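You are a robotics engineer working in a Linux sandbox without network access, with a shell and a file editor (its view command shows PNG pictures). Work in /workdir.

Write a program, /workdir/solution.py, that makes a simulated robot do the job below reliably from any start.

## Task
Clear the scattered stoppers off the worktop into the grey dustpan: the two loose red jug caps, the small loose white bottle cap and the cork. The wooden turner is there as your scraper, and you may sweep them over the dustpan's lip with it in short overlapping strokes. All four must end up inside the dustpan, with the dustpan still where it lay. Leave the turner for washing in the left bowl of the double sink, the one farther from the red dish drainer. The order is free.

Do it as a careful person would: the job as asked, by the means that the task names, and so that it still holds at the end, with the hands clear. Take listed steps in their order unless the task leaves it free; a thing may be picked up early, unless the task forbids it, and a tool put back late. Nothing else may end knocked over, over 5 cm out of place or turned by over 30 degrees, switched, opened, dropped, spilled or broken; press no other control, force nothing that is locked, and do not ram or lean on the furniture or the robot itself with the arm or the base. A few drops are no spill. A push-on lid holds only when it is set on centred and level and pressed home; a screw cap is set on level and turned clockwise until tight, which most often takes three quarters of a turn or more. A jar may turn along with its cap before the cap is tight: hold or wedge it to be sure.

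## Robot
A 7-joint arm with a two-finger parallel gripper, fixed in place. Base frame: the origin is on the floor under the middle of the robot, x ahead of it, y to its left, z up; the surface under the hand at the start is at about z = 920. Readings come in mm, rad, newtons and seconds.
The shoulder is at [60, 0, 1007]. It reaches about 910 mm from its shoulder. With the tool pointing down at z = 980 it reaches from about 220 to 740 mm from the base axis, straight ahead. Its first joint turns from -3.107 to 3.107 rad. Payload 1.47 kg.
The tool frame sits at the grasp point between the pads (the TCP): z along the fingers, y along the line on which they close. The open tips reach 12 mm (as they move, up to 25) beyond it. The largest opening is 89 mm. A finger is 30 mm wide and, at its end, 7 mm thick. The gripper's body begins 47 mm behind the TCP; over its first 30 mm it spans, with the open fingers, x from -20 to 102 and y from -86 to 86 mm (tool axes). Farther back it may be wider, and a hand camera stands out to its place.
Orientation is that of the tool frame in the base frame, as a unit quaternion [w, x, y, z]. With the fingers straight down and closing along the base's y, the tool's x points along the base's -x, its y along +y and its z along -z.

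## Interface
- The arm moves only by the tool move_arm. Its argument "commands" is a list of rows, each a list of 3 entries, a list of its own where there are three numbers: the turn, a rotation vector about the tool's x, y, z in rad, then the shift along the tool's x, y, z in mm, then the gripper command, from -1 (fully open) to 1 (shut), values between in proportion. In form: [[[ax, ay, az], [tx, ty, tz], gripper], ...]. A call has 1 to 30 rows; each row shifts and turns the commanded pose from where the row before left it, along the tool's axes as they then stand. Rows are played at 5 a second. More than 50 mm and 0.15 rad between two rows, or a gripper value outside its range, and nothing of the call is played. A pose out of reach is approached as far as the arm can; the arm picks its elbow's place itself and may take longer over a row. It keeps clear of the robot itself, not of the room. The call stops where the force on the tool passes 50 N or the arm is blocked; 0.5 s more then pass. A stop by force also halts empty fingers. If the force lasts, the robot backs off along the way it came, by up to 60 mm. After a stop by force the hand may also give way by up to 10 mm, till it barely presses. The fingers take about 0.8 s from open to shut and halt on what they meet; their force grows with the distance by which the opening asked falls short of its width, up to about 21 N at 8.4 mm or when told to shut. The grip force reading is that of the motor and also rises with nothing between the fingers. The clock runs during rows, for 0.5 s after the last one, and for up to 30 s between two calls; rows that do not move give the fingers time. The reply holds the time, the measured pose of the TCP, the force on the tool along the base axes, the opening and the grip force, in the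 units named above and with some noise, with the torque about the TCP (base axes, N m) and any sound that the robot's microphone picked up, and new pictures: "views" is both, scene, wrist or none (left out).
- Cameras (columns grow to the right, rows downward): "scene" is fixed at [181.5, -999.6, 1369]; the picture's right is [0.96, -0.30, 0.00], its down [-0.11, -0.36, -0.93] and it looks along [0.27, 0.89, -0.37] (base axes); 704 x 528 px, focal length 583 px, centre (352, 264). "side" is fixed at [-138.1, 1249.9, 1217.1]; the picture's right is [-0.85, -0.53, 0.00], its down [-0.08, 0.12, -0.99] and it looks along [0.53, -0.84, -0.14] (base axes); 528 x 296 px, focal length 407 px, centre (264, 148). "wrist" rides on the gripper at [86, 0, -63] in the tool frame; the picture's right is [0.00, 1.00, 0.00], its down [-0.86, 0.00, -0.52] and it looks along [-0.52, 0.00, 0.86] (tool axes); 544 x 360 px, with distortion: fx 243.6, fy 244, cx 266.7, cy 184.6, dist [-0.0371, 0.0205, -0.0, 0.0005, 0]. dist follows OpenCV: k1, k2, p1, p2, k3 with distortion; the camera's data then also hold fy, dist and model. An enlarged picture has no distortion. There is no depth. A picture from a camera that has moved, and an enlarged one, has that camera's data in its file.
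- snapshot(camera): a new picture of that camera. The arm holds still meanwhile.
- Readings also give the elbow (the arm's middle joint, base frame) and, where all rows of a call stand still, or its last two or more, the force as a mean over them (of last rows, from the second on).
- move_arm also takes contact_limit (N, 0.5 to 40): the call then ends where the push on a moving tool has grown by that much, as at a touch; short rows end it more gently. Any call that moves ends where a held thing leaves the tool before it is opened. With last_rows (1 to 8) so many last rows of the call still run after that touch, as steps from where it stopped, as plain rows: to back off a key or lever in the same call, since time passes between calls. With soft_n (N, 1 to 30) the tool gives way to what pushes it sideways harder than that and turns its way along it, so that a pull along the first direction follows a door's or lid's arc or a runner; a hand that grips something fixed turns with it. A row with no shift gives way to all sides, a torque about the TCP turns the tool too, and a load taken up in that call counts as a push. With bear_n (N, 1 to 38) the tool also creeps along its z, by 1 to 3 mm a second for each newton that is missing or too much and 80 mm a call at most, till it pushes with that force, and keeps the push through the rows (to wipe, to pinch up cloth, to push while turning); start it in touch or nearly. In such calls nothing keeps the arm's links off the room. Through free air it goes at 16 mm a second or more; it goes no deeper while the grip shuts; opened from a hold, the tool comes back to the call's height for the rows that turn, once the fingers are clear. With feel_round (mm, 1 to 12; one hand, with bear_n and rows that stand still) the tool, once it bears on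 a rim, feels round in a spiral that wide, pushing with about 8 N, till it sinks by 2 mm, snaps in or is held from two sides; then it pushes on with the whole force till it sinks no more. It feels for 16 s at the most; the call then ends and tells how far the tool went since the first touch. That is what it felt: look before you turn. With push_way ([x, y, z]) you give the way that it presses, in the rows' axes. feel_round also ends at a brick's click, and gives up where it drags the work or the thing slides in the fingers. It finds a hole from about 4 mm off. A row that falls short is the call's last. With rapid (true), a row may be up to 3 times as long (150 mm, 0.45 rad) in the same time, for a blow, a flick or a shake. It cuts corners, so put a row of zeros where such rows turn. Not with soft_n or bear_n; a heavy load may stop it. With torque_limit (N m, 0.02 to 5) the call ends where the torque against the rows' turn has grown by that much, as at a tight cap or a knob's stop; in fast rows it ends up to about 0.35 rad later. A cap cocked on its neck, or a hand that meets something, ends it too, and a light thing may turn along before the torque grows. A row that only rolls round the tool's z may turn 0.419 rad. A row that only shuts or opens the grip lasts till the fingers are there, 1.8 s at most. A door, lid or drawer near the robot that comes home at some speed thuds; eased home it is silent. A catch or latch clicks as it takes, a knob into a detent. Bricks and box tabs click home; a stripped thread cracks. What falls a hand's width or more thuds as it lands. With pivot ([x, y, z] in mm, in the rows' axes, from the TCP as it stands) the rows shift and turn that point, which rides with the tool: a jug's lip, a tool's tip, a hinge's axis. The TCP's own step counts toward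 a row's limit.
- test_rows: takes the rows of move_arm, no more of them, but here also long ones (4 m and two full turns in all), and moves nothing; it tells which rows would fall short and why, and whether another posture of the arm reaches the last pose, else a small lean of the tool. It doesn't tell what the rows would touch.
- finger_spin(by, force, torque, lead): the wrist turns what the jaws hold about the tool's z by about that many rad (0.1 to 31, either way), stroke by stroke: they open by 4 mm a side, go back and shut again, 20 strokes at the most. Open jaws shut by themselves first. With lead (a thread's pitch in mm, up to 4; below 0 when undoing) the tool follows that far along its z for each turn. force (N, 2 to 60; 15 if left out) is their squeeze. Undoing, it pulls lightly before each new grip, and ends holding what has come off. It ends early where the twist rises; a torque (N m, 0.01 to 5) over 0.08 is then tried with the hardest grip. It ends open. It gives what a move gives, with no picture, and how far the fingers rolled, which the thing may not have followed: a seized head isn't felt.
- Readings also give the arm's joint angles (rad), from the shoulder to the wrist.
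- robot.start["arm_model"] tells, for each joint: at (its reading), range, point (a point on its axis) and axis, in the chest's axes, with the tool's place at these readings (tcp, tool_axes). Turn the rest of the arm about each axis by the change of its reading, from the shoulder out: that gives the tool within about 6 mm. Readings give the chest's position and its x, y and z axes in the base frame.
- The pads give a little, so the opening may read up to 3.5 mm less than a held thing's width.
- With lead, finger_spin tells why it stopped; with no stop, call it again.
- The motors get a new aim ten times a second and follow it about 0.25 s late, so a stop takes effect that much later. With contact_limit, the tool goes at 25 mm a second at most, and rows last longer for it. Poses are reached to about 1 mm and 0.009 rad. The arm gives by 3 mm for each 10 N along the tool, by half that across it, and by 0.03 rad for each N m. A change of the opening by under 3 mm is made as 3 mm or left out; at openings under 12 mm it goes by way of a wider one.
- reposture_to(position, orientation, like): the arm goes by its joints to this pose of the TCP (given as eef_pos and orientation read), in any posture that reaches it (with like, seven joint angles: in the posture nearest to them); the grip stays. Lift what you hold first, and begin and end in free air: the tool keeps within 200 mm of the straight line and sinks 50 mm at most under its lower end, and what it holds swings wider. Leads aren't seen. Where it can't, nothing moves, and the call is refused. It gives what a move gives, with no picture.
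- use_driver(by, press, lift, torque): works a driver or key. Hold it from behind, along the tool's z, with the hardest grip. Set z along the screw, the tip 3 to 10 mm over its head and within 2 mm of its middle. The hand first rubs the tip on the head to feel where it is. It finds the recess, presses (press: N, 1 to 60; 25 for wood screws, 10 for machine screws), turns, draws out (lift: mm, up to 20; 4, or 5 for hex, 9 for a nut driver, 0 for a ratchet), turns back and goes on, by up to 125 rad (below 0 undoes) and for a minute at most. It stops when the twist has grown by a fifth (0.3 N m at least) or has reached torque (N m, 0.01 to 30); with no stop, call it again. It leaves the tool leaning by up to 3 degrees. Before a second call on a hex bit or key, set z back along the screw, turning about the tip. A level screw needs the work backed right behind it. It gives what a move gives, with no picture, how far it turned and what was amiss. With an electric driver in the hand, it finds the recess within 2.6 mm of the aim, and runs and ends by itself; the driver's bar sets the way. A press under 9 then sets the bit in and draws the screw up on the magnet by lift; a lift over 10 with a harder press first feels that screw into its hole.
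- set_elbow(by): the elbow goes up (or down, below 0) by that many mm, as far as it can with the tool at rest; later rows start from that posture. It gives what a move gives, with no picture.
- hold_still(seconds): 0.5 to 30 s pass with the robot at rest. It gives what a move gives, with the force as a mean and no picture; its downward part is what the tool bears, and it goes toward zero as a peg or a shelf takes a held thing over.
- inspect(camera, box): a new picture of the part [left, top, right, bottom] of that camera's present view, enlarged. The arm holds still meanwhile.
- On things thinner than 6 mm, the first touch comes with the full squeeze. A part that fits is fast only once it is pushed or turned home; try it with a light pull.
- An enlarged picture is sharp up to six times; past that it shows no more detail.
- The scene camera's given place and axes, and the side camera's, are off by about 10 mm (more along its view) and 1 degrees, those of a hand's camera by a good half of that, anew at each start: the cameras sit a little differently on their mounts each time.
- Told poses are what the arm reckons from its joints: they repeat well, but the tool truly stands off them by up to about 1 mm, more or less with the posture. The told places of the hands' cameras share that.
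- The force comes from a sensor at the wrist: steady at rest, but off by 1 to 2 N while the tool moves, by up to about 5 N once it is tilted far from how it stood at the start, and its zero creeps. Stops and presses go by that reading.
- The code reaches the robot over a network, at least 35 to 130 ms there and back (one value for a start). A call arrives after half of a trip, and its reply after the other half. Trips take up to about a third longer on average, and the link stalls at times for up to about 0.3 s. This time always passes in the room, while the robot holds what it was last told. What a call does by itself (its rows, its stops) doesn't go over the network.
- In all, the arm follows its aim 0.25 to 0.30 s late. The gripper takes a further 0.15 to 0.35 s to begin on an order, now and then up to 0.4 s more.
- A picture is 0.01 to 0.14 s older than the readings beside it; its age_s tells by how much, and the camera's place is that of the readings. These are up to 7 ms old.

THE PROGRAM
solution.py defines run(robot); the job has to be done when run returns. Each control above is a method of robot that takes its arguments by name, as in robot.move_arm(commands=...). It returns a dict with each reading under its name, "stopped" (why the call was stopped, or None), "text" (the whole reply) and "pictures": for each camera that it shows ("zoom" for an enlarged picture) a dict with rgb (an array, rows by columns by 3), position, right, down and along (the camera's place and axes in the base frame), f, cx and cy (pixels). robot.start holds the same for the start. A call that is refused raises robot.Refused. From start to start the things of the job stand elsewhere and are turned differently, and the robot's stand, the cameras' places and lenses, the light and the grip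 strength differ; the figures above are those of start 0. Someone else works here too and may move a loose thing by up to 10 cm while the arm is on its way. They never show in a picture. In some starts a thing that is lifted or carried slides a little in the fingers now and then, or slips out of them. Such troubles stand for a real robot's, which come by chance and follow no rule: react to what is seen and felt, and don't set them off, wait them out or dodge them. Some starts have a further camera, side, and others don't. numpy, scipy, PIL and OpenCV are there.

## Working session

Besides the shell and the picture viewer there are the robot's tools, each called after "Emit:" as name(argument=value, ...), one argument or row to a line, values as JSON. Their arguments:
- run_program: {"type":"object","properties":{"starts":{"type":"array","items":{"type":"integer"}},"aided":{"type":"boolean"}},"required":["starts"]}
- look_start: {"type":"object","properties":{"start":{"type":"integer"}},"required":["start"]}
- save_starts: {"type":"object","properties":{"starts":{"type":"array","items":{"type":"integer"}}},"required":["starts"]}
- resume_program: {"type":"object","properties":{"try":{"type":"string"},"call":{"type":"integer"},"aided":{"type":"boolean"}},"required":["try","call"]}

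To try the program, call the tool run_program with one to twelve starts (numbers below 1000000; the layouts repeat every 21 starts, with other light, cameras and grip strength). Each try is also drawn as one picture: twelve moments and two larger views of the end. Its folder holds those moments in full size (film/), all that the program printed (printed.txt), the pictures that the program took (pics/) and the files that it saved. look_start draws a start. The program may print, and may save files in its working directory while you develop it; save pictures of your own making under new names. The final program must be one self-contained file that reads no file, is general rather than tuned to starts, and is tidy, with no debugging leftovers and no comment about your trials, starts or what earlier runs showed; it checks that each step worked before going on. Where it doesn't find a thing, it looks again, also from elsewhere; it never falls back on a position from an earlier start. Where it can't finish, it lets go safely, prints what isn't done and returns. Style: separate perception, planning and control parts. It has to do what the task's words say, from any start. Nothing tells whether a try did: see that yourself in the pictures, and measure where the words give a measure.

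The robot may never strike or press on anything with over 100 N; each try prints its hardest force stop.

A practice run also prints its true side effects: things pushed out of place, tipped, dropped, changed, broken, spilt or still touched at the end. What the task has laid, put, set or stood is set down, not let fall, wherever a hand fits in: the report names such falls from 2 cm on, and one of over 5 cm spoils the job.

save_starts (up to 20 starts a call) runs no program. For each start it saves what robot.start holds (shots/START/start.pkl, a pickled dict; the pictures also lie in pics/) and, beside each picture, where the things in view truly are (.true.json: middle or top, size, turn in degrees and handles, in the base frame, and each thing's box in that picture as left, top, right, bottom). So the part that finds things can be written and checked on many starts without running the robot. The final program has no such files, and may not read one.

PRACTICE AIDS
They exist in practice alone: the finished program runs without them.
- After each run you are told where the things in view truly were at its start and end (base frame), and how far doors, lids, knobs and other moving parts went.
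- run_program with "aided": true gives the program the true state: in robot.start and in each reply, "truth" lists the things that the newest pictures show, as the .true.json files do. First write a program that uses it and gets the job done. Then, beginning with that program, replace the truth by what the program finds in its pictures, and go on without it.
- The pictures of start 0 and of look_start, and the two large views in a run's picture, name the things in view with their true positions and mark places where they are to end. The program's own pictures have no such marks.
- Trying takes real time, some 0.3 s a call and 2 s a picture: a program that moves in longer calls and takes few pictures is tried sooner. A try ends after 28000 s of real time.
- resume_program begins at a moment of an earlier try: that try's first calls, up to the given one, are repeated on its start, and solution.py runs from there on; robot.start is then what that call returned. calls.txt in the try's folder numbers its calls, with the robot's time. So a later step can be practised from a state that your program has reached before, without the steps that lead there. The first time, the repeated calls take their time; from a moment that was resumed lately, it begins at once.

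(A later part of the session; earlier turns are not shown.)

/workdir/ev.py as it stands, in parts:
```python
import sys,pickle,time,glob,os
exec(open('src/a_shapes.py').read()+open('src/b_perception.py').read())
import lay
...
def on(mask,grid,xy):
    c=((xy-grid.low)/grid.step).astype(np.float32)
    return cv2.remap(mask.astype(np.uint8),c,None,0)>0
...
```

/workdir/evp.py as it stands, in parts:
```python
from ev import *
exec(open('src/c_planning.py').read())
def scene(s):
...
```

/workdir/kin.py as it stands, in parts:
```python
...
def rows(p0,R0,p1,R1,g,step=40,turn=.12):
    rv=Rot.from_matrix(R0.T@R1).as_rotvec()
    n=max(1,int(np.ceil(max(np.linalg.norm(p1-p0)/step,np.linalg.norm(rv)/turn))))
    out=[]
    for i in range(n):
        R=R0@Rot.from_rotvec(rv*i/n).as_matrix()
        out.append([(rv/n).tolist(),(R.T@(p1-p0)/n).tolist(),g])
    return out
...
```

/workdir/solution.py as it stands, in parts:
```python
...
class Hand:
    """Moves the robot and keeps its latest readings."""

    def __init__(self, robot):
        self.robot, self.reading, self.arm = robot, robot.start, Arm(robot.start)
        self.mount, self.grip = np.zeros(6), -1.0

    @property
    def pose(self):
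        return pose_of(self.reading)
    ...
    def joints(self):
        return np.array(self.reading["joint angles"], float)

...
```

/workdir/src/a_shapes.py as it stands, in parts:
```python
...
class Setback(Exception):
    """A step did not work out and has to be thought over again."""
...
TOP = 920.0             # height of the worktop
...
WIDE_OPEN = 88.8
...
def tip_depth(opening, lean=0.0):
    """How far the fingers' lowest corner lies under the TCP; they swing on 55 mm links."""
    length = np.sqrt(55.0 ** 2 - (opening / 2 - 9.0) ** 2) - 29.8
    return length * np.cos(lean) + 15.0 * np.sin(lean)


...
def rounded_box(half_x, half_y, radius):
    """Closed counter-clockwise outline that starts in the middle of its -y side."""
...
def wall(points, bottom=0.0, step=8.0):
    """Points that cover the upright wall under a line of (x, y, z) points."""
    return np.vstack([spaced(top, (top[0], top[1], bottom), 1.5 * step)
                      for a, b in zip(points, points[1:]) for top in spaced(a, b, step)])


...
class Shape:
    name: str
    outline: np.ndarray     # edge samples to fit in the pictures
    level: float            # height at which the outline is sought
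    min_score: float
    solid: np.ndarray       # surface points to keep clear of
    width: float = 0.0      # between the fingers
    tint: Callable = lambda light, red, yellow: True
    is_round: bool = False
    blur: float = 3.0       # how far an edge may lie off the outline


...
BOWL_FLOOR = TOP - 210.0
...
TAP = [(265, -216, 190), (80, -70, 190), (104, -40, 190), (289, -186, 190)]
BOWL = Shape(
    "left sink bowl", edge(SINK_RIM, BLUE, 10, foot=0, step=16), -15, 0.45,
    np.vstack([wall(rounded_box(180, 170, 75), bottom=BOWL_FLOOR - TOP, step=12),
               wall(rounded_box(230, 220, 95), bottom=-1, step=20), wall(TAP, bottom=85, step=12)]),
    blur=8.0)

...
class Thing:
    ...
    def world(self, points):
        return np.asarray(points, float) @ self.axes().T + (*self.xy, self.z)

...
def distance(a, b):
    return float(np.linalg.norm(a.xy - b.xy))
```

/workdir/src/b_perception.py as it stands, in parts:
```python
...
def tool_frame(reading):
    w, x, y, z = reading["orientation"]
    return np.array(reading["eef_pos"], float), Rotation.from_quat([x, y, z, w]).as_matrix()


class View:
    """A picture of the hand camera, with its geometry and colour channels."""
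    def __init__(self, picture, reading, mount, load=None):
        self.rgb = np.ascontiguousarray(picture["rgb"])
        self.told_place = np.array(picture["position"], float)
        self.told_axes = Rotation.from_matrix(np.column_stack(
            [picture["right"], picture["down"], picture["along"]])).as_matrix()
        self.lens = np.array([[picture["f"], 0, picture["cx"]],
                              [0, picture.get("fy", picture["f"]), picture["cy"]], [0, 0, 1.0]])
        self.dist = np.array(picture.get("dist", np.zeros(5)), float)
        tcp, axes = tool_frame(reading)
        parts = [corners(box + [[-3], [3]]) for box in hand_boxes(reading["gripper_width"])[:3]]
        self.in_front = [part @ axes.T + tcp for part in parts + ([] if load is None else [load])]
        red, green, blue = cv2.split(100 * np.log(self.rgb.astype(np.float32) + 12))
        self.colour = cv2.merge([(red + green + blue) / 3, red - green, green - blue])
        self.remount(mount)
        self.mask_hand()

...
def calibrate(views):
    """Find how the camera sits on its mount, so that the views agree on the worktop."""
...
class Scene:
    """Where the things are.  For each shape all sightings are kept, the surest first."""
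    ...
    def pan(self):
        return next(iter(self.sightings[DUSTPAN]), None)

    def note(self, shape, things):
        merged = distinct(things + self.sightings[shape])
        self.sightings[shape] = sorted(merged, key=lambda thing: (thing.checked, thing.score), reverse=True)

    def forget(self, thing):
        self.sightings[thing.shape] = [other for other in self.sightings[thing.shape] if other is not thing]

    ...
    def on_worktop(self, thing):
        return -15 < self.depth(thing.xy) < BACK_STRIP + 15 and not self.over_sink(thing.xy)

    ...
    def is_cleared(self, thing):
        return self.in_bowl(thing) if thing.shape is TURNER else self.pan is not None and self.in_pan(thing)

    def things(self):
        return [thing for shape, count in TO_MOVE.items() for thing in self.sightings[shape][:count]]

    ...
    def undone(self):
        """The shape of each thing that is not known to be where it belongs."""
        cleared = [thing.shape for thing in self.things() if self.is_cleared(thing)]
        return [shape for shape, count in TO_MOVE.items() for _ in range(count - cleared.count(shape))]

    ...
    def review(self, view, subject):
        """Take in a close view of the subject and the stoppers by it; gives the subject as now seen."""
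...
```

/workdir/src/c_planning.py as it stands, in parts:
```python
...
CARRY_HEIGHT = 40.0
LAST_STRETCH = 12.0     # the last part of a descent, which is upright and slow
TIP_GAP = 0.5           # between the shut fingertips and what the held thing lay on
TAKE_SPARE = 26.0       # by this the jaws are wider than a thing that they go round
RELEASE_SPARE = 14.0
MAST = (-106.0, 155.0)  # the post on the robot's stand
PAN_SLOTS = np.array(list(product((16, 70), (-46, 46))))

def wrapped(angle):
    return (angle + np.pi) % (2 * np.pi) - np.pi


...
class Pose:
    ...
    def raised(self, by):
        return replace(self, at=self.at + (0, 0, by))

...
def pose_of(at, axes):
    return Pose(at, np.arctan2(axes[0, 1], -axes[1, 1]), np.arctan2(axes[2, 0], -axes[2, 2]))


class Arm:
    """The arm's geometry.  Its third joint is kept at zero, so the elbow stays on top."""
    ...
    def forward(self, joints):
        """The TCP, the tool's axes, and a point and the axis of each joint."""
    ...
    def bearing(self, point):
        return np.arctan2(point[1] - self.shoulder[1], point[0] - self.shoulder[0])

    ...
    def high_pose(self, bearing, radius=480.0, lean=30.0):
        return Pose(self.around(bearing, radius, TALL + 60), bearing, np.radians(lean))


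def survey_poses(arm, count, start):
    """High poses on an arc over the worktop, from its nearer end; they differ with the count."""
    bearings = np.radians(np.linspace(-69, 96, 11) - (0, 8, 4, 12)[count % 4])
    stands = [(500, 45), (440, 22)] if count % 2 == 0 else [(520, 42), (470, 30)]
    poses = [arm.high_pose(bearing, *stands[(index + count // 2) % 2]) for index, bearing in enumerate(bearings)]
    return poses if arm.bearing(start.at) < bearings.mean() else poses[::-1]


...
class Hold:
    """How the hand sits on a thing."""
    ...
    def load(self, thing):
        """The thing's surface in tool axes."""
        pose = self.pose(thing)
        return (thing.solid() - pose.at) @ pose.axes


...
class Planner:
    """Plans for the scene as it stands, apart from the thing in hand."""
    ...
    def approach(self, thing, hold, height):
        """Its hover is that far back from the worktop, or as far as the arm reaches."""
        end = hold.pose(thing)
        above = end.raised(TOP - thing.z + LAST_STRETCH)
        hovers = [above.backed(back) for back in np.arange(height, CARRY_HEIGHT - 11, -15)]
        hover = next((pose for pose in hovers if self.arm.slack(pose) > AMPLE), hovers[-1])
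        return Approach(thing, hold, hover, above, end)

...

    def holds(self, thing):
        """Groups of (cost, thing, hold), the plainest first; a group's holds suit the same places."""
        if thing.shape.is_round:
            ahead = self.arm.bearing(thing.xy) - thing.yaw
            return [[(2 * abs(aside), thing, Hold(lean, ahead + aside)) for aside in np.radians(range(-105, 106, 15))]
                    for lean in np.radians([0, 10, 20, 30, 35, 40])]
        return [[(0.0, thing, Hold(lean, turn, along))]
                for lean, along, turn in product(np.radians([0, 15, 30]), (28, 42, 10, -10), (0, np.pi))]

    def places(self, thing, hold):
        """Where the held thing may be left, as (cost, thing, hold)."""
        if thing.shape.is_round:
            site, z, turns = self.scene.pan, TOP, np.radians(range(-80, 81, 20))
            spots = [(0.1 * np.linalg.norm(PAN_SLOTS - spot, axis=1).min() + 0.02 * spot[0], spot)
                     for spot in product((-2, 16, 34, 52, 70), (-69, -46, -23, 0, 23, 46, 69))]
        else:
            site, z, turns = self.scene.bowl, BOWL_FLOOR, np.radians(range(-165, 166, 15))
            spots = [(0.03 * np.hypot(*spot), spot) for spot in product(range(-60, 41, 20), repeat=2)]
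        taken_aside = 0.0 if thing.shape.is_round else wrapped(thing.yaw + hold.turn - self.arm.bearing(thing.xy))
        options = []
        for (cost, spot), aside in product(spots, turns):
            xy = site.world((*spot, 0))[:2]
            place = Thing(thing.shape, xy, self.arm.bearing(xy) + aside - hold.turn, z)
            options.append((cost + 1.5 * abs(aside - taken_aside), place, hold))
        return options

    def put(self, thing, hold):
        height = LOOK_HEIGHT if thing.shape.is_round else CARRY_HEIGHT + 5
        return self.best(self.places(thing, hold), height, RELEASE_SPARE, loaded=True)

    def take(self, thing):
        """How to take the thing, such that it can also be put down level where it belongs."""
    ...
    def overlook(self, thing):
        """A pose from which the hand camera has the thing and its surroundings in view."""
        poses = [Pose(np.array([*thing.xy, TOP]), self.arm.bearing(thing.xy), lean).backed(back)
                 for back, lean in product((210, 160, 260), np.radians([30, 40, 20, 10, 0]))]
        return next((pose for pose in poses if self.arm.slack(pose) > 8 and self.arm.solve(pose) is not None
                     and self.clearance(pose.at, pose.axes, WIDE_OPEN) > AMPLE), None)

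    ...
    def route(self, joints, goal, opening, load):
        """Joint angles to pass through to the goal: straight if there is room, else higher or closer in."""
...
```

```bash
cd /workdir && python3 - <<'E'
s=open('src/a_shapes.py').read()
s=s.replace('''    np.vstack([wall(rounded_box(180, 170, 75), bottom=BOWL_FLOOR - TOP, step=12),
               wall(rounded_box(230, 220, 95), bottom=-1, step=20), wall(TAP, bottom=85, step=12)]),
''','''    np.vstack([wall(rounded_box(175, 165, 75) - (0, 0, 20), bottom=BOWL_FLOOR - TOP, step=12),
               wall(TAP, bottom=85, step=12)]),
''')
open('src/a_shapes.py','w').write(s)
s=open('src/c_planning.py').read()
a=s.index('    def holds(self'); b=s.index('    def put(self')
s=s[:a]+'''    def holds(self, thing):
        """Groups of (cost, thing, hold), the plainest first; a group's holds suit the same places."""
        ahead = self.arm.bearing(thing.xy) - thing.yaw
        if thing.shape.is_round:
            return [[(2 * abs(aside), thing, Hold(lean, ahead + aside)) for aside in np.radians(range(-105, 106, 15))]
                    for lean in np.radians([0, 10, 20, 25, 30, 35, 40])]
        turns = (0, np.pi) if np.cos(ahead) > 0 else (np.pi, 0)
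        return [[(0.0, thing, Hold(lean, turn, along))]
                for lean, along, turn in product(np.radians([0, 15, 30]), (28, 42, 10, -10), turns)]

    def pan_spots(self, thing):
        """Free spots on the pan's floor as (cost, xy); those that leave room for the rest cost least."""
        others = [other for other in self.scene.things() if other.shape.is_round and other is not thing]
        for spot in product(range(-8, 77, 12), range(-76, 77, 19)):
            xy = self.scene.pan.world((*spot, 0))[:2]
            if all(np.linalg.norm(xy - other.xy) > (thing.shape.width + other.shape.width) / 2 + 6 for other in others):
                yield 0.15 * np.linalg.norm(PAN_SLOTS - spot, axis=1).min() + 0.02 * spot[0], xy

    def places(self, thing, hold):
        """Where the held thing may be left, as (cost, thing, hold)."""
        if thing.shape.is_round:
            spots, z, asides, plain = self.pan_spots(thing), TOP, np.radians(range(-80, 81, 20)), 0.0
        else:
            spots = [(0.03 * np.hypot(*spot), self.scene.bowl.world((*spot, 0))[:2])
                     for spot in product(range(-60, 41, 20), repeat=2)]
            z, asides = BOWL_FLOOR, np.radians(range(-165, 166, 15))
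            plain = wrapped(thing.yaw + hold.turn - self.arm.bearing(thing.xy))
        return [(cost + 1.5 * abs(aside - plain), Thing(thing.shape, xy, self.arm.bearing(xy) + aside - hold.turn, z), hold)
                for (cost, xy), aside in product(spots, asides)]

'''+s[b:]
s=s.replace("PAN_SLOTS = np.array(list(product((16, 70), (-46, 46))))","PAN_SLOTS = np.array([(16, -57), (16, 57), (64, -38), (64, 38)])")
open('src/c_planning.py','w').write(s)
E
cat > src/d_control.py <<'E'


# ----------------------------------------------------------------------------
# Control
# ----------------------------------------------------------------------------

BUMP = 8.0              # N; ends a move on which nothing should be met
TOUCH = 4.0             # N; ends the last stretch of a descent
MAX_SURVEYS = 6
MAX_STEPS = 45


class Hand:
    """Moves the robot and keeps its latest readings."""

    def __init__(self, robot):
        self.robot, self.reading, self.arm = robot, robot.start, Arm(robot.start)
        self.mount, self.grip = np.zeros(6), -1.0
        self.load = None    # the held thing's surface in tool axes

    @property
    def pose(self):
        return pose_of(*tool_frame(self.reading))

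    @property
    def joints(self):
        return np.array(self.reading["joint angles"], float)

    @property
    def opening(self):
        return self.reading["gripper_width"]

    def look(self):
        picture = self.robot.snapshot(camera="wrist")["pictures"]["wrist"]
        return View(picture, self.reading, self.mount, self.load)

    def play(self, rows, **options):
        self.reading = self.robot.move_arm(commands=rows, **options)
        return self.reading["stopped"]

    def open_to(self, opening):
        self.grip = float(np.clip(1 - 2 * opening / WIDE_OPEN, -1, 1))
        self.play([[[0.0] * 3, [0.0] * 3, self.grip]])

    def slide(self, *goals, step=25.0, **options):
        """Go in straight lines through the goals; tells why, if that is stopped."""
        (at, axes), rows = tool_frame(self.reading), []
        for goal in goals:
            turn = Rotation.from_matrix(axes.T @ goal.axes).as_rotvec()
            count = 1 + int(max(np.linalg.norm(goal.at - at) / step, np.linalg.norm(turn) / 0.1))
            for _ in range(count):
                rows.append([(turn / count).tolist(), (axes.T @ (goal.at - at) / count).tolist(), self.grip])
                axes = axes @ Rotation.from_rotvec(turn / count).as_matrix()
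            at = goal.at
        for first in range(0, len(rows), 30):
            if self.play(rows[first:first + 30], **options):
                break
        return self.reading["stopped"]

    def swing(self, joints):
        """Go straight in joint space; tells why, if that is stopped or refused."""
        count = 1 + int(np.abs(joints - self.joints).max() / 1.2)
        for between in np.linspace(self.joints, joints, count + 1)[1:]:
            at, axes = self.arm.forward(between)[:2]
            x, y, z, w = Rotation.from_matrix(axes).as_quat().tolist()
            try:
                self.reading = self.robot.reposture_to(position=at.tolist(), orientation=[w, x, y, z],
                                                       like=between.tolist())
            except self.robot.Refused as refusal:
                return str(refusal)
            if self.reading["stopped"]:
                break
        return self.reading["stopped"]

    def lower(self, approach):
        """Go down the approach till something is touched; gives how far over its end that was."""
        if not self.slide(approach.above, approach.end.raised(LAST_STRETCH), contact_limit=BUMP):
            below = 8.0 if approach.thing.z == TOP else 16.0
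            self.slide(approach.end.raised(-below), step=2.0, contact_limit=TOUCH)
        return self.pose.at[2] - approach.end.at[2]

    def rise(self, approach, goal):
        """Come straight up out of the approach, and go on to the goal."""
        here = self.pose
        return self.slide(here.raised(max(approach.above.at[2] - here.at[2], 0)), goal)

    def holds(self, thing):
        return 0.5 * thing.shape.width < self.opening < thing.shape.width + 18


class Job:
    """The steps of the job, each checked before the next is begun."""

    def __init__(self, robot):
        self.hand, self.scene = Hand(robot), Scene()
        self.arm = self.hand.arm
        self.surveys = 0
        self.stuck = 0      # setbacks since the last step that worked

    def planner(self, thing=None):
        return Planner(self.arm, self.scene, thing, whim=3.0 * max(self.stuck - 1, 0))

    def travel(self, goal):
        hand = self.hand
        here = hand.pose
        if np.linalg.norm(here.at - goal.at) < 12 and np.abs(here.axes - goal.axes).max() < 0.05:
            return
        for joints in self.planner().route(hand.joints, goal, hand.opening, hand.load):
            if np.abs(joints - hand.joints).max() > 0.02 and (stop := hand.swing(joints)):
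                raise Setback(f"the arm did not get through: {stop}")

    def survey(self):
        """Look over the whole worktop, each time from other places."""
        poses, views = survey_poses(self.arm, self.surveys, self.hand.pose), []
        self.surveys += 1
        for pose in poses:
            try:
                self.travel(pose)
            except Setback:
                continue
            views.append(self.hand.look())
        if len(views) < 3:
            raise Setback("the worktop could not be looked over")
        self.hand.mount = calibrate(views)
        self.scene.survey(views)

    def recheck(self, thing):
        """Look whether the thing is where it was thought to be; gives it as now seen."""
        seen = self.scene.review(self.hand.look(), thing)
        if distance(seen, thing) > 20 or not thing.shape.is_round and abs(wrapped(seen.yaw - thing.yaw)) > 0.2:
            raise Setback(f"the {thing.shape.name} has moved")
        return seen

    def line_up(self, approach, name):
        if approach is None:
            raise Setback(f"there is no room for the hand with the {name}")
        self.travel(approach.hover)
        return approach

    def take(self, thing):
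        """Shut the fingers on the thing, with their tips just over what it lies on."""
        hand, name = self.hand, thing.shape.name
        first = self.planner(thing).take(thing)
        if first is None and (pose := self.planner().overlook(thing)):
            self.travel(pose)
        else:
            self.line_up(first, name)
        thing = self.recheck(thing)
        take = self.line_up(self.planner(thing).take(thing), name)
        opening, lean = thing.shape.width + TAKE_SPARE, take.hold.lean
        hand.open_to(opening)
        swing_down = tip_depth(thing.shape.width, lean) + TIP_GAP - tip_depth(opening, lean)
        height = hand.lower(take) + swing_down
        if height < 5:
            hand.slide(take.end.raised(max(height, -2.0)))
            hand.open_to(0)
            if hand.holds(thing):
                return take
            hand.open_to(opening)
        hand.rise(take, take.hover)
        raise Setback(f"the fingers did not get round the {name}")

    def put(self, put):
        """Set the held thing down, and let go once it is felt to stand."""
        hand, thing = self.hand, put.thing
        height = hand.lower(put)
        if not hand.holds(thing) or height > (12 if thing.z == TOP else 25):
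            hand.rise(put, put.hover)
            raise Setback(f"the {thing.shape.name} did not get down to its place")
        hand.open_to(max(hand.opening, thing.shape.width) + RELEASE_SPARE)
        hand.load = None
        self.scene.note(thing.shape, [replace(thing, checked=True)])
        hand.rise(put, put.hover)
        hand.open_to(WIDE_OPEN)

    def deliver(self, take):
        """Bring the held thing to where it belongs."""
        thing = take.thing
        if thing.shape.is_round:
            self.line_up(self.planner().put(thing, take.hold), thing.shape.name)
            self.recheck(self.scene.pan)
        self.put(self.line_up(self.planner().put(thing, take.hold), thing.shape.name))

    def put_back(self, take):
        self.travel(take.hover)
        self.put(take)

    def move(self, thing):
        """Take the thing and deliver it; if that fails, put it back."""
        hand, scene = self.hand, self.scene
        take = self.take(thing)
        thing = take.thing
        scene.forget(thing)
        hand.load = take.hold.load(thing)
        hand.rise(take, self.planner().approach(thing, take.hold, CARRY_HEIGHT).hover)
        for step in (self.deliver, self.deliver, self.deliver, self.put_back, self.put_back):
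            hand.open_to(0)
            if not hand.holds(thing):
                hand.load, here = None, hand.pose
                guess = Thing(thing.shape, here.at[:2], here.heading - take.hold.turn, checked=True)
                scene.note(thing.shape, [guess] if scene.on_worktop(guess) else [])
                raise Setback(f"the {thing.shape.name} slipped out of the fingers")
            try:
                step(take)
                break
            except Setback as setback:
                self.count(setback)
        else:
            self.let_go()
        if step != self.deliver:
            raise Setback(f"the {thing.shape.name} could not be delivered")
        scene.review(hand.look(), scene.sightings[thing.shape][-1])

    def let_go(self):
        """Set down whatever is held right where the hand is."""
        hand = self.hand
        if hand.load is not None:
            start = hand.pose
            hand.slide(start.raised(BOWL_FLOOR - start.at[2]), step=3.0, contact_limit=TOUCH)
            hand.open_to(hand.opening + RELEASE_SPARE)
            hand.load = None
            hand.slide(start)

    def count(self, setback):
        print(f"Setback: {setback}.")
        self.stuck += 1

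    def confirm(self):
        """Have a last close look into the pan."""
        pose = self.planner().overlook(self.scene.pan)
        if pose is None:
            raise Setback("there is no room to look into the dustpan")
        self.travel(pose)
        self.scene.review(self.hand.look(), self.scene.pan)
        return not self.scene.undone()

    def work(self):
        hand, scene = self.hand, self.scene
        for _ in range(MAX_STEPS):
            waiting = scene.waiting()
            try:
                if hand.grip > -1:
                    hand.open_to(WIDE_OPEN)
                if self.stuck < 2 * len(waiting):
                    self.move(waiting[self.stuck // 2])
                    self.stuck = 0
                elif not scene.undone():
                    if self.confirm():
                        return
                elif self.surveys < MAX_SURVEYS:
                    self.stuck = 0
                    self.survey()
                else:
                    return
            except Setback as setback:
                self.count(setback)

    def finish(self):
        """Free the hand, bring it clear of everything and tell what is left undone."""
        self.let_go()
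        try:
            self.travel(self.arm.high_pose(np.clip(self.arm.bearing(self.hand.pose.at), -1.2, 1.4)))
        except Setback as setback:
            self.count(setback)
        for shape in self.scene.undone():
            print(f"Not done: the {shape.name} is not in the {'dustpan' if shape.is_round else BOWL.name}.")
        if not self.scene.undone():
            print("Done: the stoppers are in the dustpan and the turner is in the left sink bowl.")


def run(robot):
    job = Job(robot)
    try:
        job.work()
    finally:
        job.finish()
E
export OMP_NUM_THREADS=1 OPENBLAS_NUM_THREADS=1; time python3 evp.py | sort | sed 's/ a[-0-9/]*//g; s/ w[0-9]:[0-9]*,[0-9]:[0-9]*//g'
```

```text
21 r L10 16/16 @64,-38|r L20 16/16 @64,38|w L20 16/13 @4,-57|c L30 16/14 @4,38|t L0 16/16 @-20,0  2s
22 r L10 16/16 @64,-57|r L25 16/15 @64,38|w L10 16/12 @4,-57|c L20 16/9 @28,-0|t L0 16/16 @0,0  5s
23 r L0 16/16 @64,57|r L10 16/16 @40,-0|w L10 16/13 @-8,57|c L20 16/16 @64,-57|t L0 16/16 @-40,-0  3s
24 r L0 16/16 @64,-38|r L0 16/14 @76,19|w L10 16/14 @16,-57|c L10 16/16 @28,38|t L0 16/16 @-20,0  2s
25 r L0 16/16 @64,-38|r L0 16/15 @28,38|w L0 16/13 @16,-57|c L10 16/16 @76,57|t L0 16/16 @-0,20  2s
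26 r L10 16/16 @52,57|r L20 16/14 @52,-19|w L35 16/13 @64,-76|c L10 16/11 @4,57|t L0 16/16 @-40,0  6s
27 r L0 16/16 @76,-76|r L10 16/14 @64,-19|w L20 16/16 @64,38|c L20 16/15 @16,-57|t L0 16/16 @-20,-0  3s
28 r L0 16/16 @64,38|r L0 16/13 @76,-38|w L10 16/14 @16,57|c L10 16/15 @28,-57|t L0 16/16 @0,0  2s
29 r L0 16/16 @64,-38|r L0 16/16 @64,38|w L10 16/14 @16,-57|c L25 16/15 @16,57|t L0 16/16 @-20,-0  2s
30 r L0 16/16 @52,38|r L0 16/16 @16,-38|w L10 16/16 @76,-38|c L0 16/14 @4,38|t L0 16/16 @0,0  2s
31 r L0 16/16 @52,38|r L0 16/14 @4,-38|w L10 16/15 @64,-38|c L20 16/13 @76,-76|t L0 16/16 @-40,-0  3s
32 r L25 16/13 @52,38|r L40 16/9 @64,-38|w L20 16/7 @4,57|c L30 16/4 @28,-19|t L0 16/16 @-40,-0  5s
33 r L0 16/16 @64,38|r L0 16/13 @4,38|w L10 16/15 @64,-38|c L20 16/13 @16,-57|t L0 16/16 @0,0  3s
34 r L0 16/16 @64,-38|r L0 16/15 @76,19|w L10 16/14 @16,-57|c L10 16/16 @40,57|t L0 16/16 @-20,40  3s
35 r L0 16/12 @28,-57|r L20 16/16 @64,38|w L10 16/13 @76,-38|c L10 16/11 @4,19|t L0 16/16 @0,0  4s
36 r L20 16/16 @64,-38|r L35 16/14 @76,19|w L20 16/9 @16,-57|c L30 16/6 @16,-0|t L0 16/16 @-20,-0  6s
37 r L0 16/16 @64,-38|r L0 16/16 @64,38|w L10 16/14 @16,-57|c L0 16/14 @16,57|t L0 16/16 @-40,0  2s
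38 r L0 16/16 @76,57|r L10 16/16 @64,-38|w L10 16/14 @28,38|c L20 16/15 @16,-57|t L0 16/16 @0,0  2s
39 r L0 16/16 @64,38|r L0 16/16 @64,-38|w L0 16/16 @4,38|c L10 16/16 @16,-57|t L0 16/16 @0,0  1s
40 r L0 16/15 @76,-57|r L10 16/16 @76,19|w L20 16/16 @16,-57|c L20 16/16 @40,57|t L0 16/16 @-20,0  2s
41 r L0 16/16 @64,38|r L10 16/15 @4,38|w L10 16/16 @64,-19|c L20 16/14 @28,-57|t L0 16/16 @-20,20  2s
real	0m32.385s
user	1m1.957s
sys	0m0.222s
```

```bash
cd /workdir && python3 - <<'E'
s=open('src/d_control.py').read()
a=s.index('    def put(self, put):'); b=s.index('    def let_go(self):')
s=s[:a]+'''    def lift(self, take):
        self.scene.forget(take.thing)
        self.hand.load = take.hold.load(take.thing)
        self.hand.rise(take, self.planner().approach(take.thing, take.hold, CARRY_HEIGHT).hover)

    def check_hold(self, take):
        """If the thing has left the fingers, it is sought under the hand first."""
        hand, shape = self.hand, take.thing.shape
        hand.open_to(0)
        if not hand.holds(take.thing):
            hand.load, here = None, hand.pose
            guess = Thing(shape, here.at[:2], here.heading - take.hold.turn, checked=True)
            self.scene.note(shape, [guess] if self.scene.on_worktop(guess) else [])
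            raise Setback(f"the {shape.name} slipped out of the fingers")

    def put(self, put):
        """Set the held thing down, and let go once it is felt to stand."""
        hand, thing = self.hand, put.thing
        height = hand.lower(put)
        if not hand.holds(thing) or height > (12 if thing.z == TOP else 25):
            hand.rise(put, put.hover)
            raise Setback(f"the {thing.shape.name} did not get down to its place")
        hand.open_to(max(hand.opening, thing.shape.width) + RELEASE_SPARE)
        hand.load, placed = None, replace(thing, checked=True)
        self.scene.note(thing.shape, [placed])
        hand.rise(put, put.hover)
        hand.open_to(WIDE_OPEN)
        return placed

    def deliver(self, take):
        """Bring the held thing to where it belongs."""
        thing = take.thing
        if thing.shape.is_round:
            self.line_up(self.planner().put(thing, take.hold), thing.shape.name)
            self.recheck(self.scene.pan)
        return self.put(self.line_up(self.planner().put(thing, take.hold), thing.shape.name))

    def move(self, thing):
        """Take the thing, deliver it and look at it there; if it can't be delivered, put it back."""
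        take = self.take(thing)
        self.lift(take)
        for _ in range(3):
            self.check_hold(take)
            try:
                placed = self.deliver(take)
            except Setback as setback:
                self.count(setback)
                continue
            if not self.scene.is_cleared(self.scene.review(self.hand.look(), placed)):
                raise Setback(f"the {thing.shape.name} did not stay where it was put")
            return
        self.check_hold(take)
        self.travel(take.hover)
        self.put(take)
        raise Setback(f"the {thing.shape.name} was put back")

'''+s[b:]
s=s.replace('''            except Setback as setback:
                self.count(setback)

    def finish''','''            except Setback as setback:
                self.count(setback)
                self.let_go()

    def finish''')
open('src/d_control.py','w').write(s)
E
cat > dev_tail.py <<'E'


import pickle, time
_out=open('out.txt','w',buffering=1); _looks=[]
def _p(*a): print(*a,file=_out)
np.set_printoptions(precision=1,suppress=True,linewidth=200)
def _wrap(cls,name,after):
    f=getattr(cls,name)
    def g(self,*a,**k):
        r=f(self,*a,**k); after(self,r,*a,**k); return r
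    setattr(cls,name,g)
def _th(t): return '%s(%.0f,%.0f%s) %.2f'%(t.shape.name[:3],*t.xy,'' if t.shape.is_round else ',%.0f'%np.degrees(t.yaw),t.score)
def _look(h,v): _looks.append(dict(rgb=v.rgb,position=v.told_place,right=v.told_axes[:,0],down=v.told_axes[:,1],along=v.told_axes[:,2],f=v.lens[0,0],fy=v.lens[1,1],cx=v.lens[0,2],cy=v.lens[1,2],dist=v.dist,reading={k:x for k,x in h.reading.items() if k!='pictures'},load=h.load,mount=h.mount))
_wrap(Hand,'look',_look)
_wrap(Hand,'lower',lambda h,r,a:_p('  lower',a.thing.shape.name,'L%.0f'%np.degrees(a.hold.lean),'lee %.0f'%a.leeway,'h %.1f'%r,'dxy',(h.pose.at-a.end.at)[:2],'F',h.reading['force'],'w',h.opening,'t',h.reading['t'],'' if h.reading['stopped'] else 'NO TOUCH'))
_wrap(Hand,'open_to',lambda h,r,w: _p('  shut',h.opening,h.reading['grasp_force'],'z %.1f'%h.pose.at[2],h.reading['force']) if w==0 else None)
_wrap(Hand,'play',lambda h,r,*a,**k: _p('  STOP',r,h.reading['text'][-300:]) if r and 'as much as was asked' not in r else None)
_wrap(Hand,'swing',lambda h,r,q: _p('  SWING',r,q,h.joints) if r or np.abs(q-h.joints).max()>.06 else None)
_wrap(Scene,'survey',lambda s,r,v:_p('survey',_th(s.bowl),*[_th(t) for k in s.sightings.values() for t in k]))
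_wrap(Scene,'review',lambda s,r,v,sub:_p('review #%d'%(len(_looks)-1),_th(sub),'->',_th(r),'|',*[_th(t) for k in s.sightings.values() for t in k if t.checked and t is not r and t.shape.is_round]))
_wrap(Job,'count',lambda j,r,s:_p('SETBACK #%d'%(len(_looks)-1),s,'t',j.hand.reading['t']))
_run=run
def run(robot):
    t=time.time()
    try: _run(robot)
    finally:
        pickle.dump(_looks,open('log.pkl','wb')); _p('real %.0f'%(time.time()-t))
E
cat src/*.py dev_tail.py > solution.py; python3 -c "exec(open('/workdir/solution.py').read())"; rm -f out.txt
```

```text
(no output)
```

Emit:
run_program(
  starts=[0],
)

```text
start 0: the program ran to its end; ended at 248 s after 140 calls; force stops 0; side effects: turner was dropped, not set down; picture: runs/012_start0/film.png
truly, at the start (base frame, mm): lid middle [440.0, 200.0, 927.0], turned -90.0 degrees; dustpan middle [450.0, 680.0, 952.0], turned -76.0 degrees; lid middle [550.0, 130.0, 927.0], turned -90.0 degrees; lid middle [420.0, 90.0, 928.0], turned -90.0 degrees; bottle cork middle [650.0, 100.0, 935.0], turned -175.0 degrees; wooden turner middle [486.0, -73.0, 923.0], turned 69.0 degrees; left sink bowl top [643.0, -379.0, 705.0], turned -90.0 degrees
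truly, at the end (base frame, mm): lid middle [429.0, 608.0, 931.0], turned -60.0 degrees; dustpan middle [450.0, 680.0, 952.0], turned -76.0 degrees; lid middle [504.0, 629.0, 931.0], turned -48.0 degrees; lid middle [395.0, 660.0, 931.0], turned 25.0 degrees; bottle cork middle [509.0, 680.0, 939.0], turned -111.0 degrees; wooden turner middle [627.0, -374.0, 708.0], turned -3.0 degrees; left sink bowl top [643.0, -379.0, 705.0], turned -90.0 degrees
truly, parts that move: cutlery cupboard right drawer slides from 0 (shut) to 420 (open) mm: 0 at the start, 0 to 0 on the way, 0 at the end; cutlery cupboard left drawer slides from 0 (shut) to 420 (open) mm: 0 at the start, 0 to 0 on the way, 0 at the end; spray bottle trigger turns from 0 (shut) to 20 (open) degrees: -0 at the start, -0 to -0 on the way, -0 at the end; tap spout turns from 0 (shut) to 80 (open) degrees: 0 at the start, 0 to 0 on the way, 0 at the end; tap lever turns from 0 (shut) to 28 (open) degrees: 0 at the start, 0 to 0 on the way, 0 at the end
Setback: the turner did not get down to its place.
Setback: the turner slipped out of the fingers.
Setback: the white cap is not where it was expected.
Done: the stoppers are in the dustpan and the turner is in the left sink bowl.
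```

```bash
cd /workdir && cat runs/012_start0/out.txt | cut -c1-220; tail -45 runs/012_start0/calls.txt | head -24 | cut -c1-200
```

```text
survey lef(643,-370,-0) 0.75 dus(449,681,-75) 0.87 red(440,202) 0.89 red(550,132) 0.88 whi(421,92) 0.92 cor(651,102) 0.87 tur(486,-70,159) 0.95 sin(543,-286) 0.90
review #11 red(440,202) 0.89 -> red(440,202) 0.98 | red(550,131) 0.96 whi(421,92) 0.94
  lower red cap L10 lee 16 h -5.7 dxy [0.9 0.3] F [-0.5, 0.1, 3.3] w 71.1 t 49.7 NO TOUCH
  shut 44.7 21.0 z 945.9 [-1.4, -0.2, 3.3]
  shut 44.7 20.8 z 995.5 [-0.1, 0.3, -0.2]
review #12 dus(449,681,-75) 0.87 -> dus(451,681,-76) 0.89 | red(550,131) 0.96 whi(421,92) 0.94
  lower red cap L10 lee 16 h 3.7 dxy [ 0.1 -0. ] F [0.0, 0.0, 0.5] w 44.7 t 65.3 
review #13 red(430,609) 0.00 -> red(428,608) 0.96 | red(550,131) 0.96 whi(421,92) 0.94
review #14 red(550,131) 0.96 -> red(550,132) 0.99 | red(428,608) 0.96 whi(421,92) 0.95 cor(650,102) 0.98
  lower red cap L20 lee 16 h -5.5 dxy [1.1 0.1] F [-0.2, 0.1, 0.7] w 71.1 t 83.0 
  shut 44.1 20.7 z 947.6 [-0.1, 0.1, -0.3]
  shut 44.1 20.5 z 997.3 [-0.3, 0.1, -0.3]
review #15 dus(451,681,-76) 0.89 -> dus(451,681,-76) 0.92 | red(428,608) 0.96 whi(421,92) 0.95 cor(650,102) 0.98
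  lower red cap L20 lee 16 h 3.8 dxy [0.4 0.6] F [-0.7, 0.0, 0.6] w 44.1 t 100.3 
review #16 red(503,628) 0.00 -> red(503,630) 0.99 | red(427,609) 0.95 whi(421,92) 0.95 cor(650,102) 0.98
review #17 whi(421,92) 0.95 -> whi(421,92) 0.99 | red(503,630) 0.99 red(427,609) 0.95 cor(650,102) 0.98
  lower white cap L20 lee 16 h -3.5 dxy [-0.   0.5] F [-0.4, -0.1, 0.8] w 57.9 t 120.8 
  shut 31.2 21.1 z 948.5 [0.0, 0.4, -0.2]
  shut 31.2 20.9 z 998.6 [-0.2, 0.2, -0.4]
review #18 dus(451,681,-76) 0.92 -> dus(449,679,-75) 0.76 | red(506,628) 0.96 red(427,609) 0.95 cor(650,102) 0.98
  lower white cap L20 lee 13 h 2.9 dxy [-0.2 -0.2] F [-0.4, 0.1, 0.4] w 31.2 t 136.4 
review #19 whi(395,661) 0.00 -> whi(394,660) 1.00 | red(506,628) 0.96 red(430,607) 0.96 whi(326,707) 0.73 cor(650,102) 0.98
review #20 cor(650,102) 0.98 -> cor(651,102) 0.96 | red(506,628) 0.96 red(430,607) 0.96 whi(394,660) 1.00 whi(326,707) 0.73
  lower cork L35 lee 16 h -2.6 dxy [ 0.8 -0.1] F [-0.4, 0.4, 0.5] w 50.1 t 155.3 
  shut 23.7 21.3 z 949.1 [-0.2, 0.3, -0.1]
  shut 23.7 21.2 z 995.1 [-0.2, 0.2, 0.0]
review #21 dus(449,679,-75) 0.76 -> dus(451,680,-76) 0.93 | red(506,628) 0.96 red(430,607) 0.96 whi(393,661) 0.99 whi(326,707) 0.73
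  lower cork L35 lee 13 h 7.6 dxy [-0.2  0.9] F [-0.7, -0.1, 0.9] w 22.8 t 170.5 
review #22 cor(510,679) 0.00 -> cor(509,683) 0.98 | red(503,630) 0.99 red(427,609) 0.91 whi(392,662) 0.99 whi(326,707) 0.73
review #23 tur(486,-70,159) 0.95 -> tur(487,-70,159) 0.96 | red(503,630) 0.99 red(427,609) 0.91 whi(392,662) 0.99 whi(326,707) 0.73 cor(509,683) 0.98
  lower turner L0 lee 16 h -1.8 dxy [-0.1  0.2] F [-0.2, 0.0, 0.3] w 41.1 t 188.0 
  shut 20.1 21.1 z 946.2 [-0.1, -0.3, 1.1]
  shut 20.1 21.2 z 996.6 [-0.1, 0.1, -0.7]
  STOP stopped in row 8: the held thing left the tool; the commanded pose is now the measured one .028, 1.047, 1.066]
elbow: [273.8, -125.0, 1171.0]
joints allow a turn about the tool's z of: [2.269, -4.538]
chest position: [-0.1, 0.0, 1007.0]
chest axes: [[1.0, 0.0, 0.0], [0.0, 1.0, 0.0], [0.0, 0.0, 1.0]]
stopped in row 8: the held thing left the tool; the commanded pose is now the measured one
  lower turner L0 lee 16 h 85.0 dxy [ 0.2 -0.1] F [-0.2, -0.3, -0.1] w 0.0 t 203.8 
SETBACK #23 the turner did not get down to its place t 206.1
  shut 0.0 11.8 z 1002.2 [-0.1, 0.1, -0.2]
SETBACK #23 the turner slipped out of the fingers t 206.9
survey lef(643,-370,-0) 0.75 dus(449,680,-75) 0.87 red(505,632) 0.91 red(430,612) 0.91 whi(326,707) 0.73 whi(395,662) 0.95 cor(511,685) 0.87 tur(627,-371,87) 0.93 tur(292,78,92) 0.59 sin(543,-287) 0.89
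  SWING None [ 1.2  0.2  0.   1.6 -0.   0.8  0. ] [ 1.3  0.2 -0.1  1.6  0.   0.8 -0. ]
SETBACK #35 the white cap is not where it was expected t 244.5
review #36 dus(449,680,-75) 0.87 -> dus(450,680,-75) 0.91 | red(505,630) 0.99 red(429,610) 0.98 whi(394,661) 0.99 cor(511,682) 0.98
real 461
96 173.8 s move_arm
97 175.4 s move_arm
98 175.5 s snapshot
99 178.1 s reposture_to
100 178.2 s snapshot
101 180.3 s move_arm
102 185.3 s move_arm
103 188.0 s move_arm
104 188.8 s move_arm
105 190.3 s move_arm
106 191.5 s move_arm
107 192.4 s move_arm
108 194.3 s reposture_to
109 195.9 s reposture_to
110 203.8 s move_arm
111 206.1 s move_arm
112 206.9 s move_arm
113 208.7 s move_arm
114 210.8 s reposture_to
115 210.9 s snapshot
116 213.0 s reposture_to
117 213.1 s snapshot
118 214.4 s reposture_to
119 214.5 s snapshot
```

View /workdir/runs/012_start0/film.png

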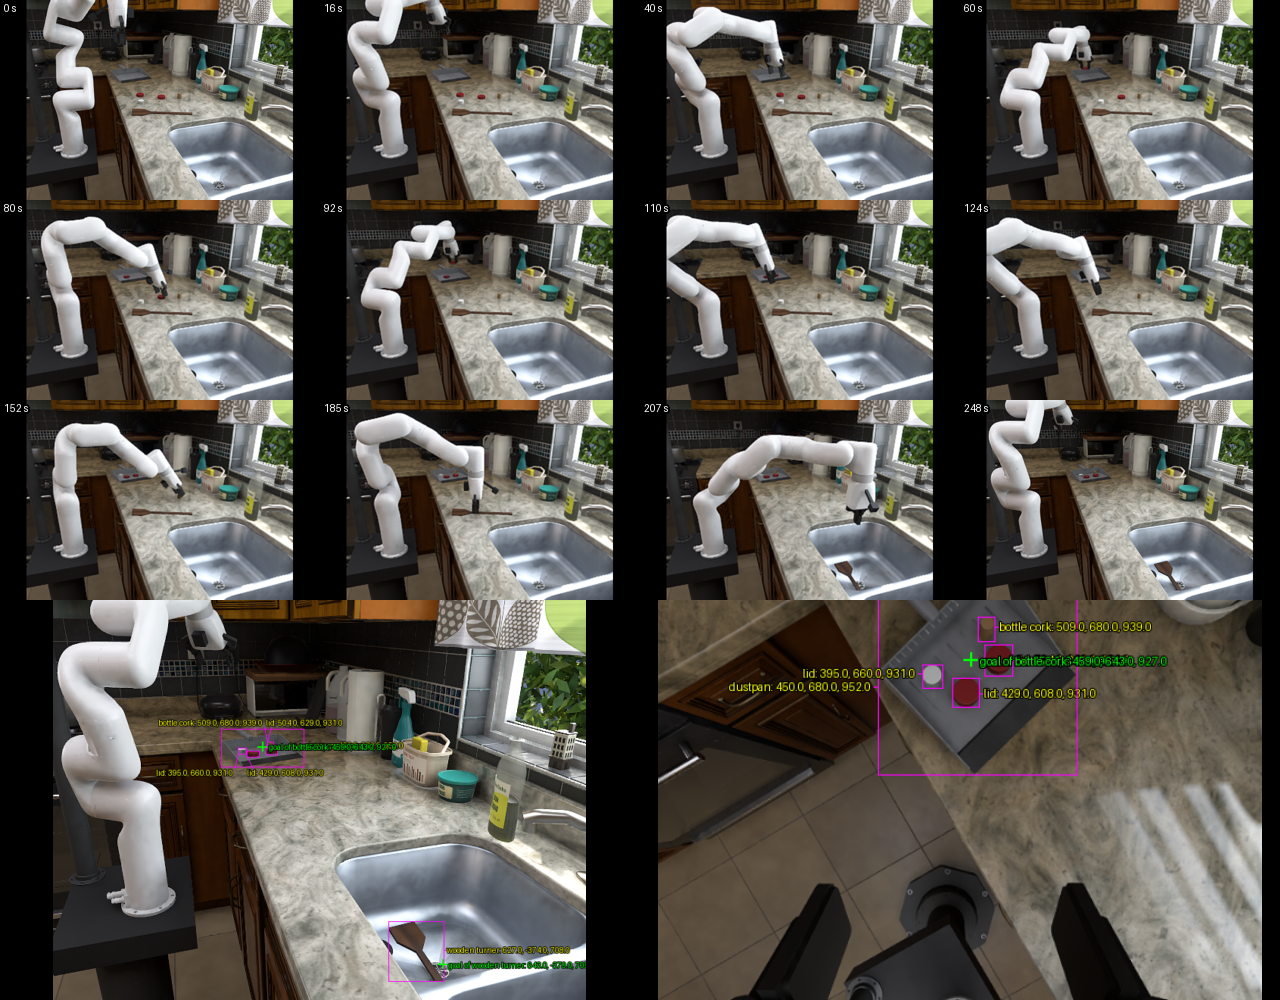

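```bash
cd /workdir && cat > dev_x.py <<'E'

def run(robot):
    hand=Hand(robot); hand.grip=0.076; ims=[]
    c=dict(position=np.array([181.5,-999.6,1369]),right=np.array([.96,-.3,0]),down=np.array([-.11,-.36,-.93]),along=np.array([.27,.89,-.37]))
    def zoom():
        d=hand.pose.at-(0,0,15)-c['position']; z=d@c['along']; u=352+583*(d@c['right'])/z; v=264+583*(d@c['down'])/z
        a=robot.inspect(camera='scene',box=[int(u-50),int(v-25),int(u+50),int(v+25)])['pictures']['zoom']['rgb']
        b=robot.snapshot(camera='wrist')['pictures']['wrist']['rgb']
        ims.append(np.hstack([cv2.resize(a,(600,300)),cv2.resize(b[150:350,167:367],(300,300))])[:,:,::-1])
        print(hand.reading['t'],hand.opening,hand.pose.at,hand.reading['force'],hand.reading['ft_torque'],hand.reading['stopped'])
    zoom(); hand.open_to(0); zoom()
    hand.slide(hand.pose.raised(40)); zoom()
    for i in range(5):
        hand.reading=robot.hold_still(seconds=6); zoom()
    cv2.imwrite('x.png',np.vstack([np.hstack(ims[i:i+2]) for i in range(0,8,2)]))
E
cat src/*.py dev_x.py > solution.py
```

```text
(no output)
```

Emit:
resume_program(
  try="012_start0",
  call=104,
)

```text
start 0: the program ran to its end; ended at 226 s after 23 calls; force stops 0; side effects: turner is still touched; picture: runs/013_start0/film.png
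truly, at the start (base frame, mm): lid middle [440.0, 200.0, 927.0], turned -90.0 degrees; dustpan middle [450.0, 680.0, 952.0], turned -76.0 degrees; lid middle [550.0, 130.0, 927.0], turned -90.0 degrees; lid middle [420.0, 90.0, 928.0], turned -90.0 degrees; bottle cork middle [650.0, 100.0, 935.0], turned -175.0 degrees; wooden turner middle [486.0, -73.0, 923.0], turned 69.0 degrees; left sink bowl top [643.0, -379.0, 705.0], turned -90.0 degrees
truly, at the end (base frame, mm): lid middle [429.0, 608.0, 931.0], turned -60.0 degrees; dustpan middle [450.0, 680.0, 952.0], turned -76.0 degrees; lid middle [504.0, 629.0, 931.0], turned -48.0 degrees; lid middle [395.0, 660.0, 931.0], turned 25.0 degrees; bottle cork middle [509.0, 680.0, 939.0], turned -111.0 degrees; wooden turner middle [487.0, -70.0, 963.0], turned 69.0 degrees; left sink bowl top [643.0, -379.0, 705.0], turned -90.0 degrees; cutlery cupboard right drawer middle [519.0, 186.0, 765.0], slid to 0.0 (shut 0.0, open 420.0); sink plug middle [542.0, -289.0, 719.0], turned -90.0 degrees; dish liquid bottle middle [873.0, -237.0, 1044.0], turned -107.0 degrees
truly, parts that move: cutlery cupboard right drawer slides from 0 (shut) to 420 (open) mm: 0 at the start, 0 to 0 on the way, 0 at the end; cutlery cupboard left drawer slides from 0 (shut) to 420 (open) mm: 0 at the start, 0 to 0 on the way, 0 at the end; spray bottle trigger turns from 0 (shut) to 20 (open) degrees: -0 at the start, -0 to -0 on the way, -0 at the end
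188.8 41.1 [461.4 -60.6 945. ] [-0.3, 0.1, -0.2] [0.0, -0.04, -0.01] None
190.3 20.1 [461.3 -60.4 946.1] [-0.8, -0.2, 1.3] [0.09, 0.13, 0.01] None
191.6 20.1 [460.2 -60.2 985.2] [-0.3, 0.3, -1.0] [-0.02, -0.04, -0.02] None
198.4 20.1 [460.6 -60.4 985.5] [-0.3, 0.1, -0.7] [0.01, -0.05, -0.02] None
205.2 20.1 [460.6 -60.4 985.5] [-0.3, 0.2, -0.6] [-0.01, -0.04, -0.01] None
212.0 20.1 [460.6 -60.4 985.5] [-0.1, 0.1, -0.8] [0.0, -0.02, -0.02] None
218.8 20.1 [460.6 -60.4 985.5] [-0.2, 0.2, -0.7] [-0.01, -0.02, -0.02] None
225.6 20.1 [460.6 -60.4 985.5] [-0.3, -0.1, -0.7] [0.02, -0.04, -0.02] None
```

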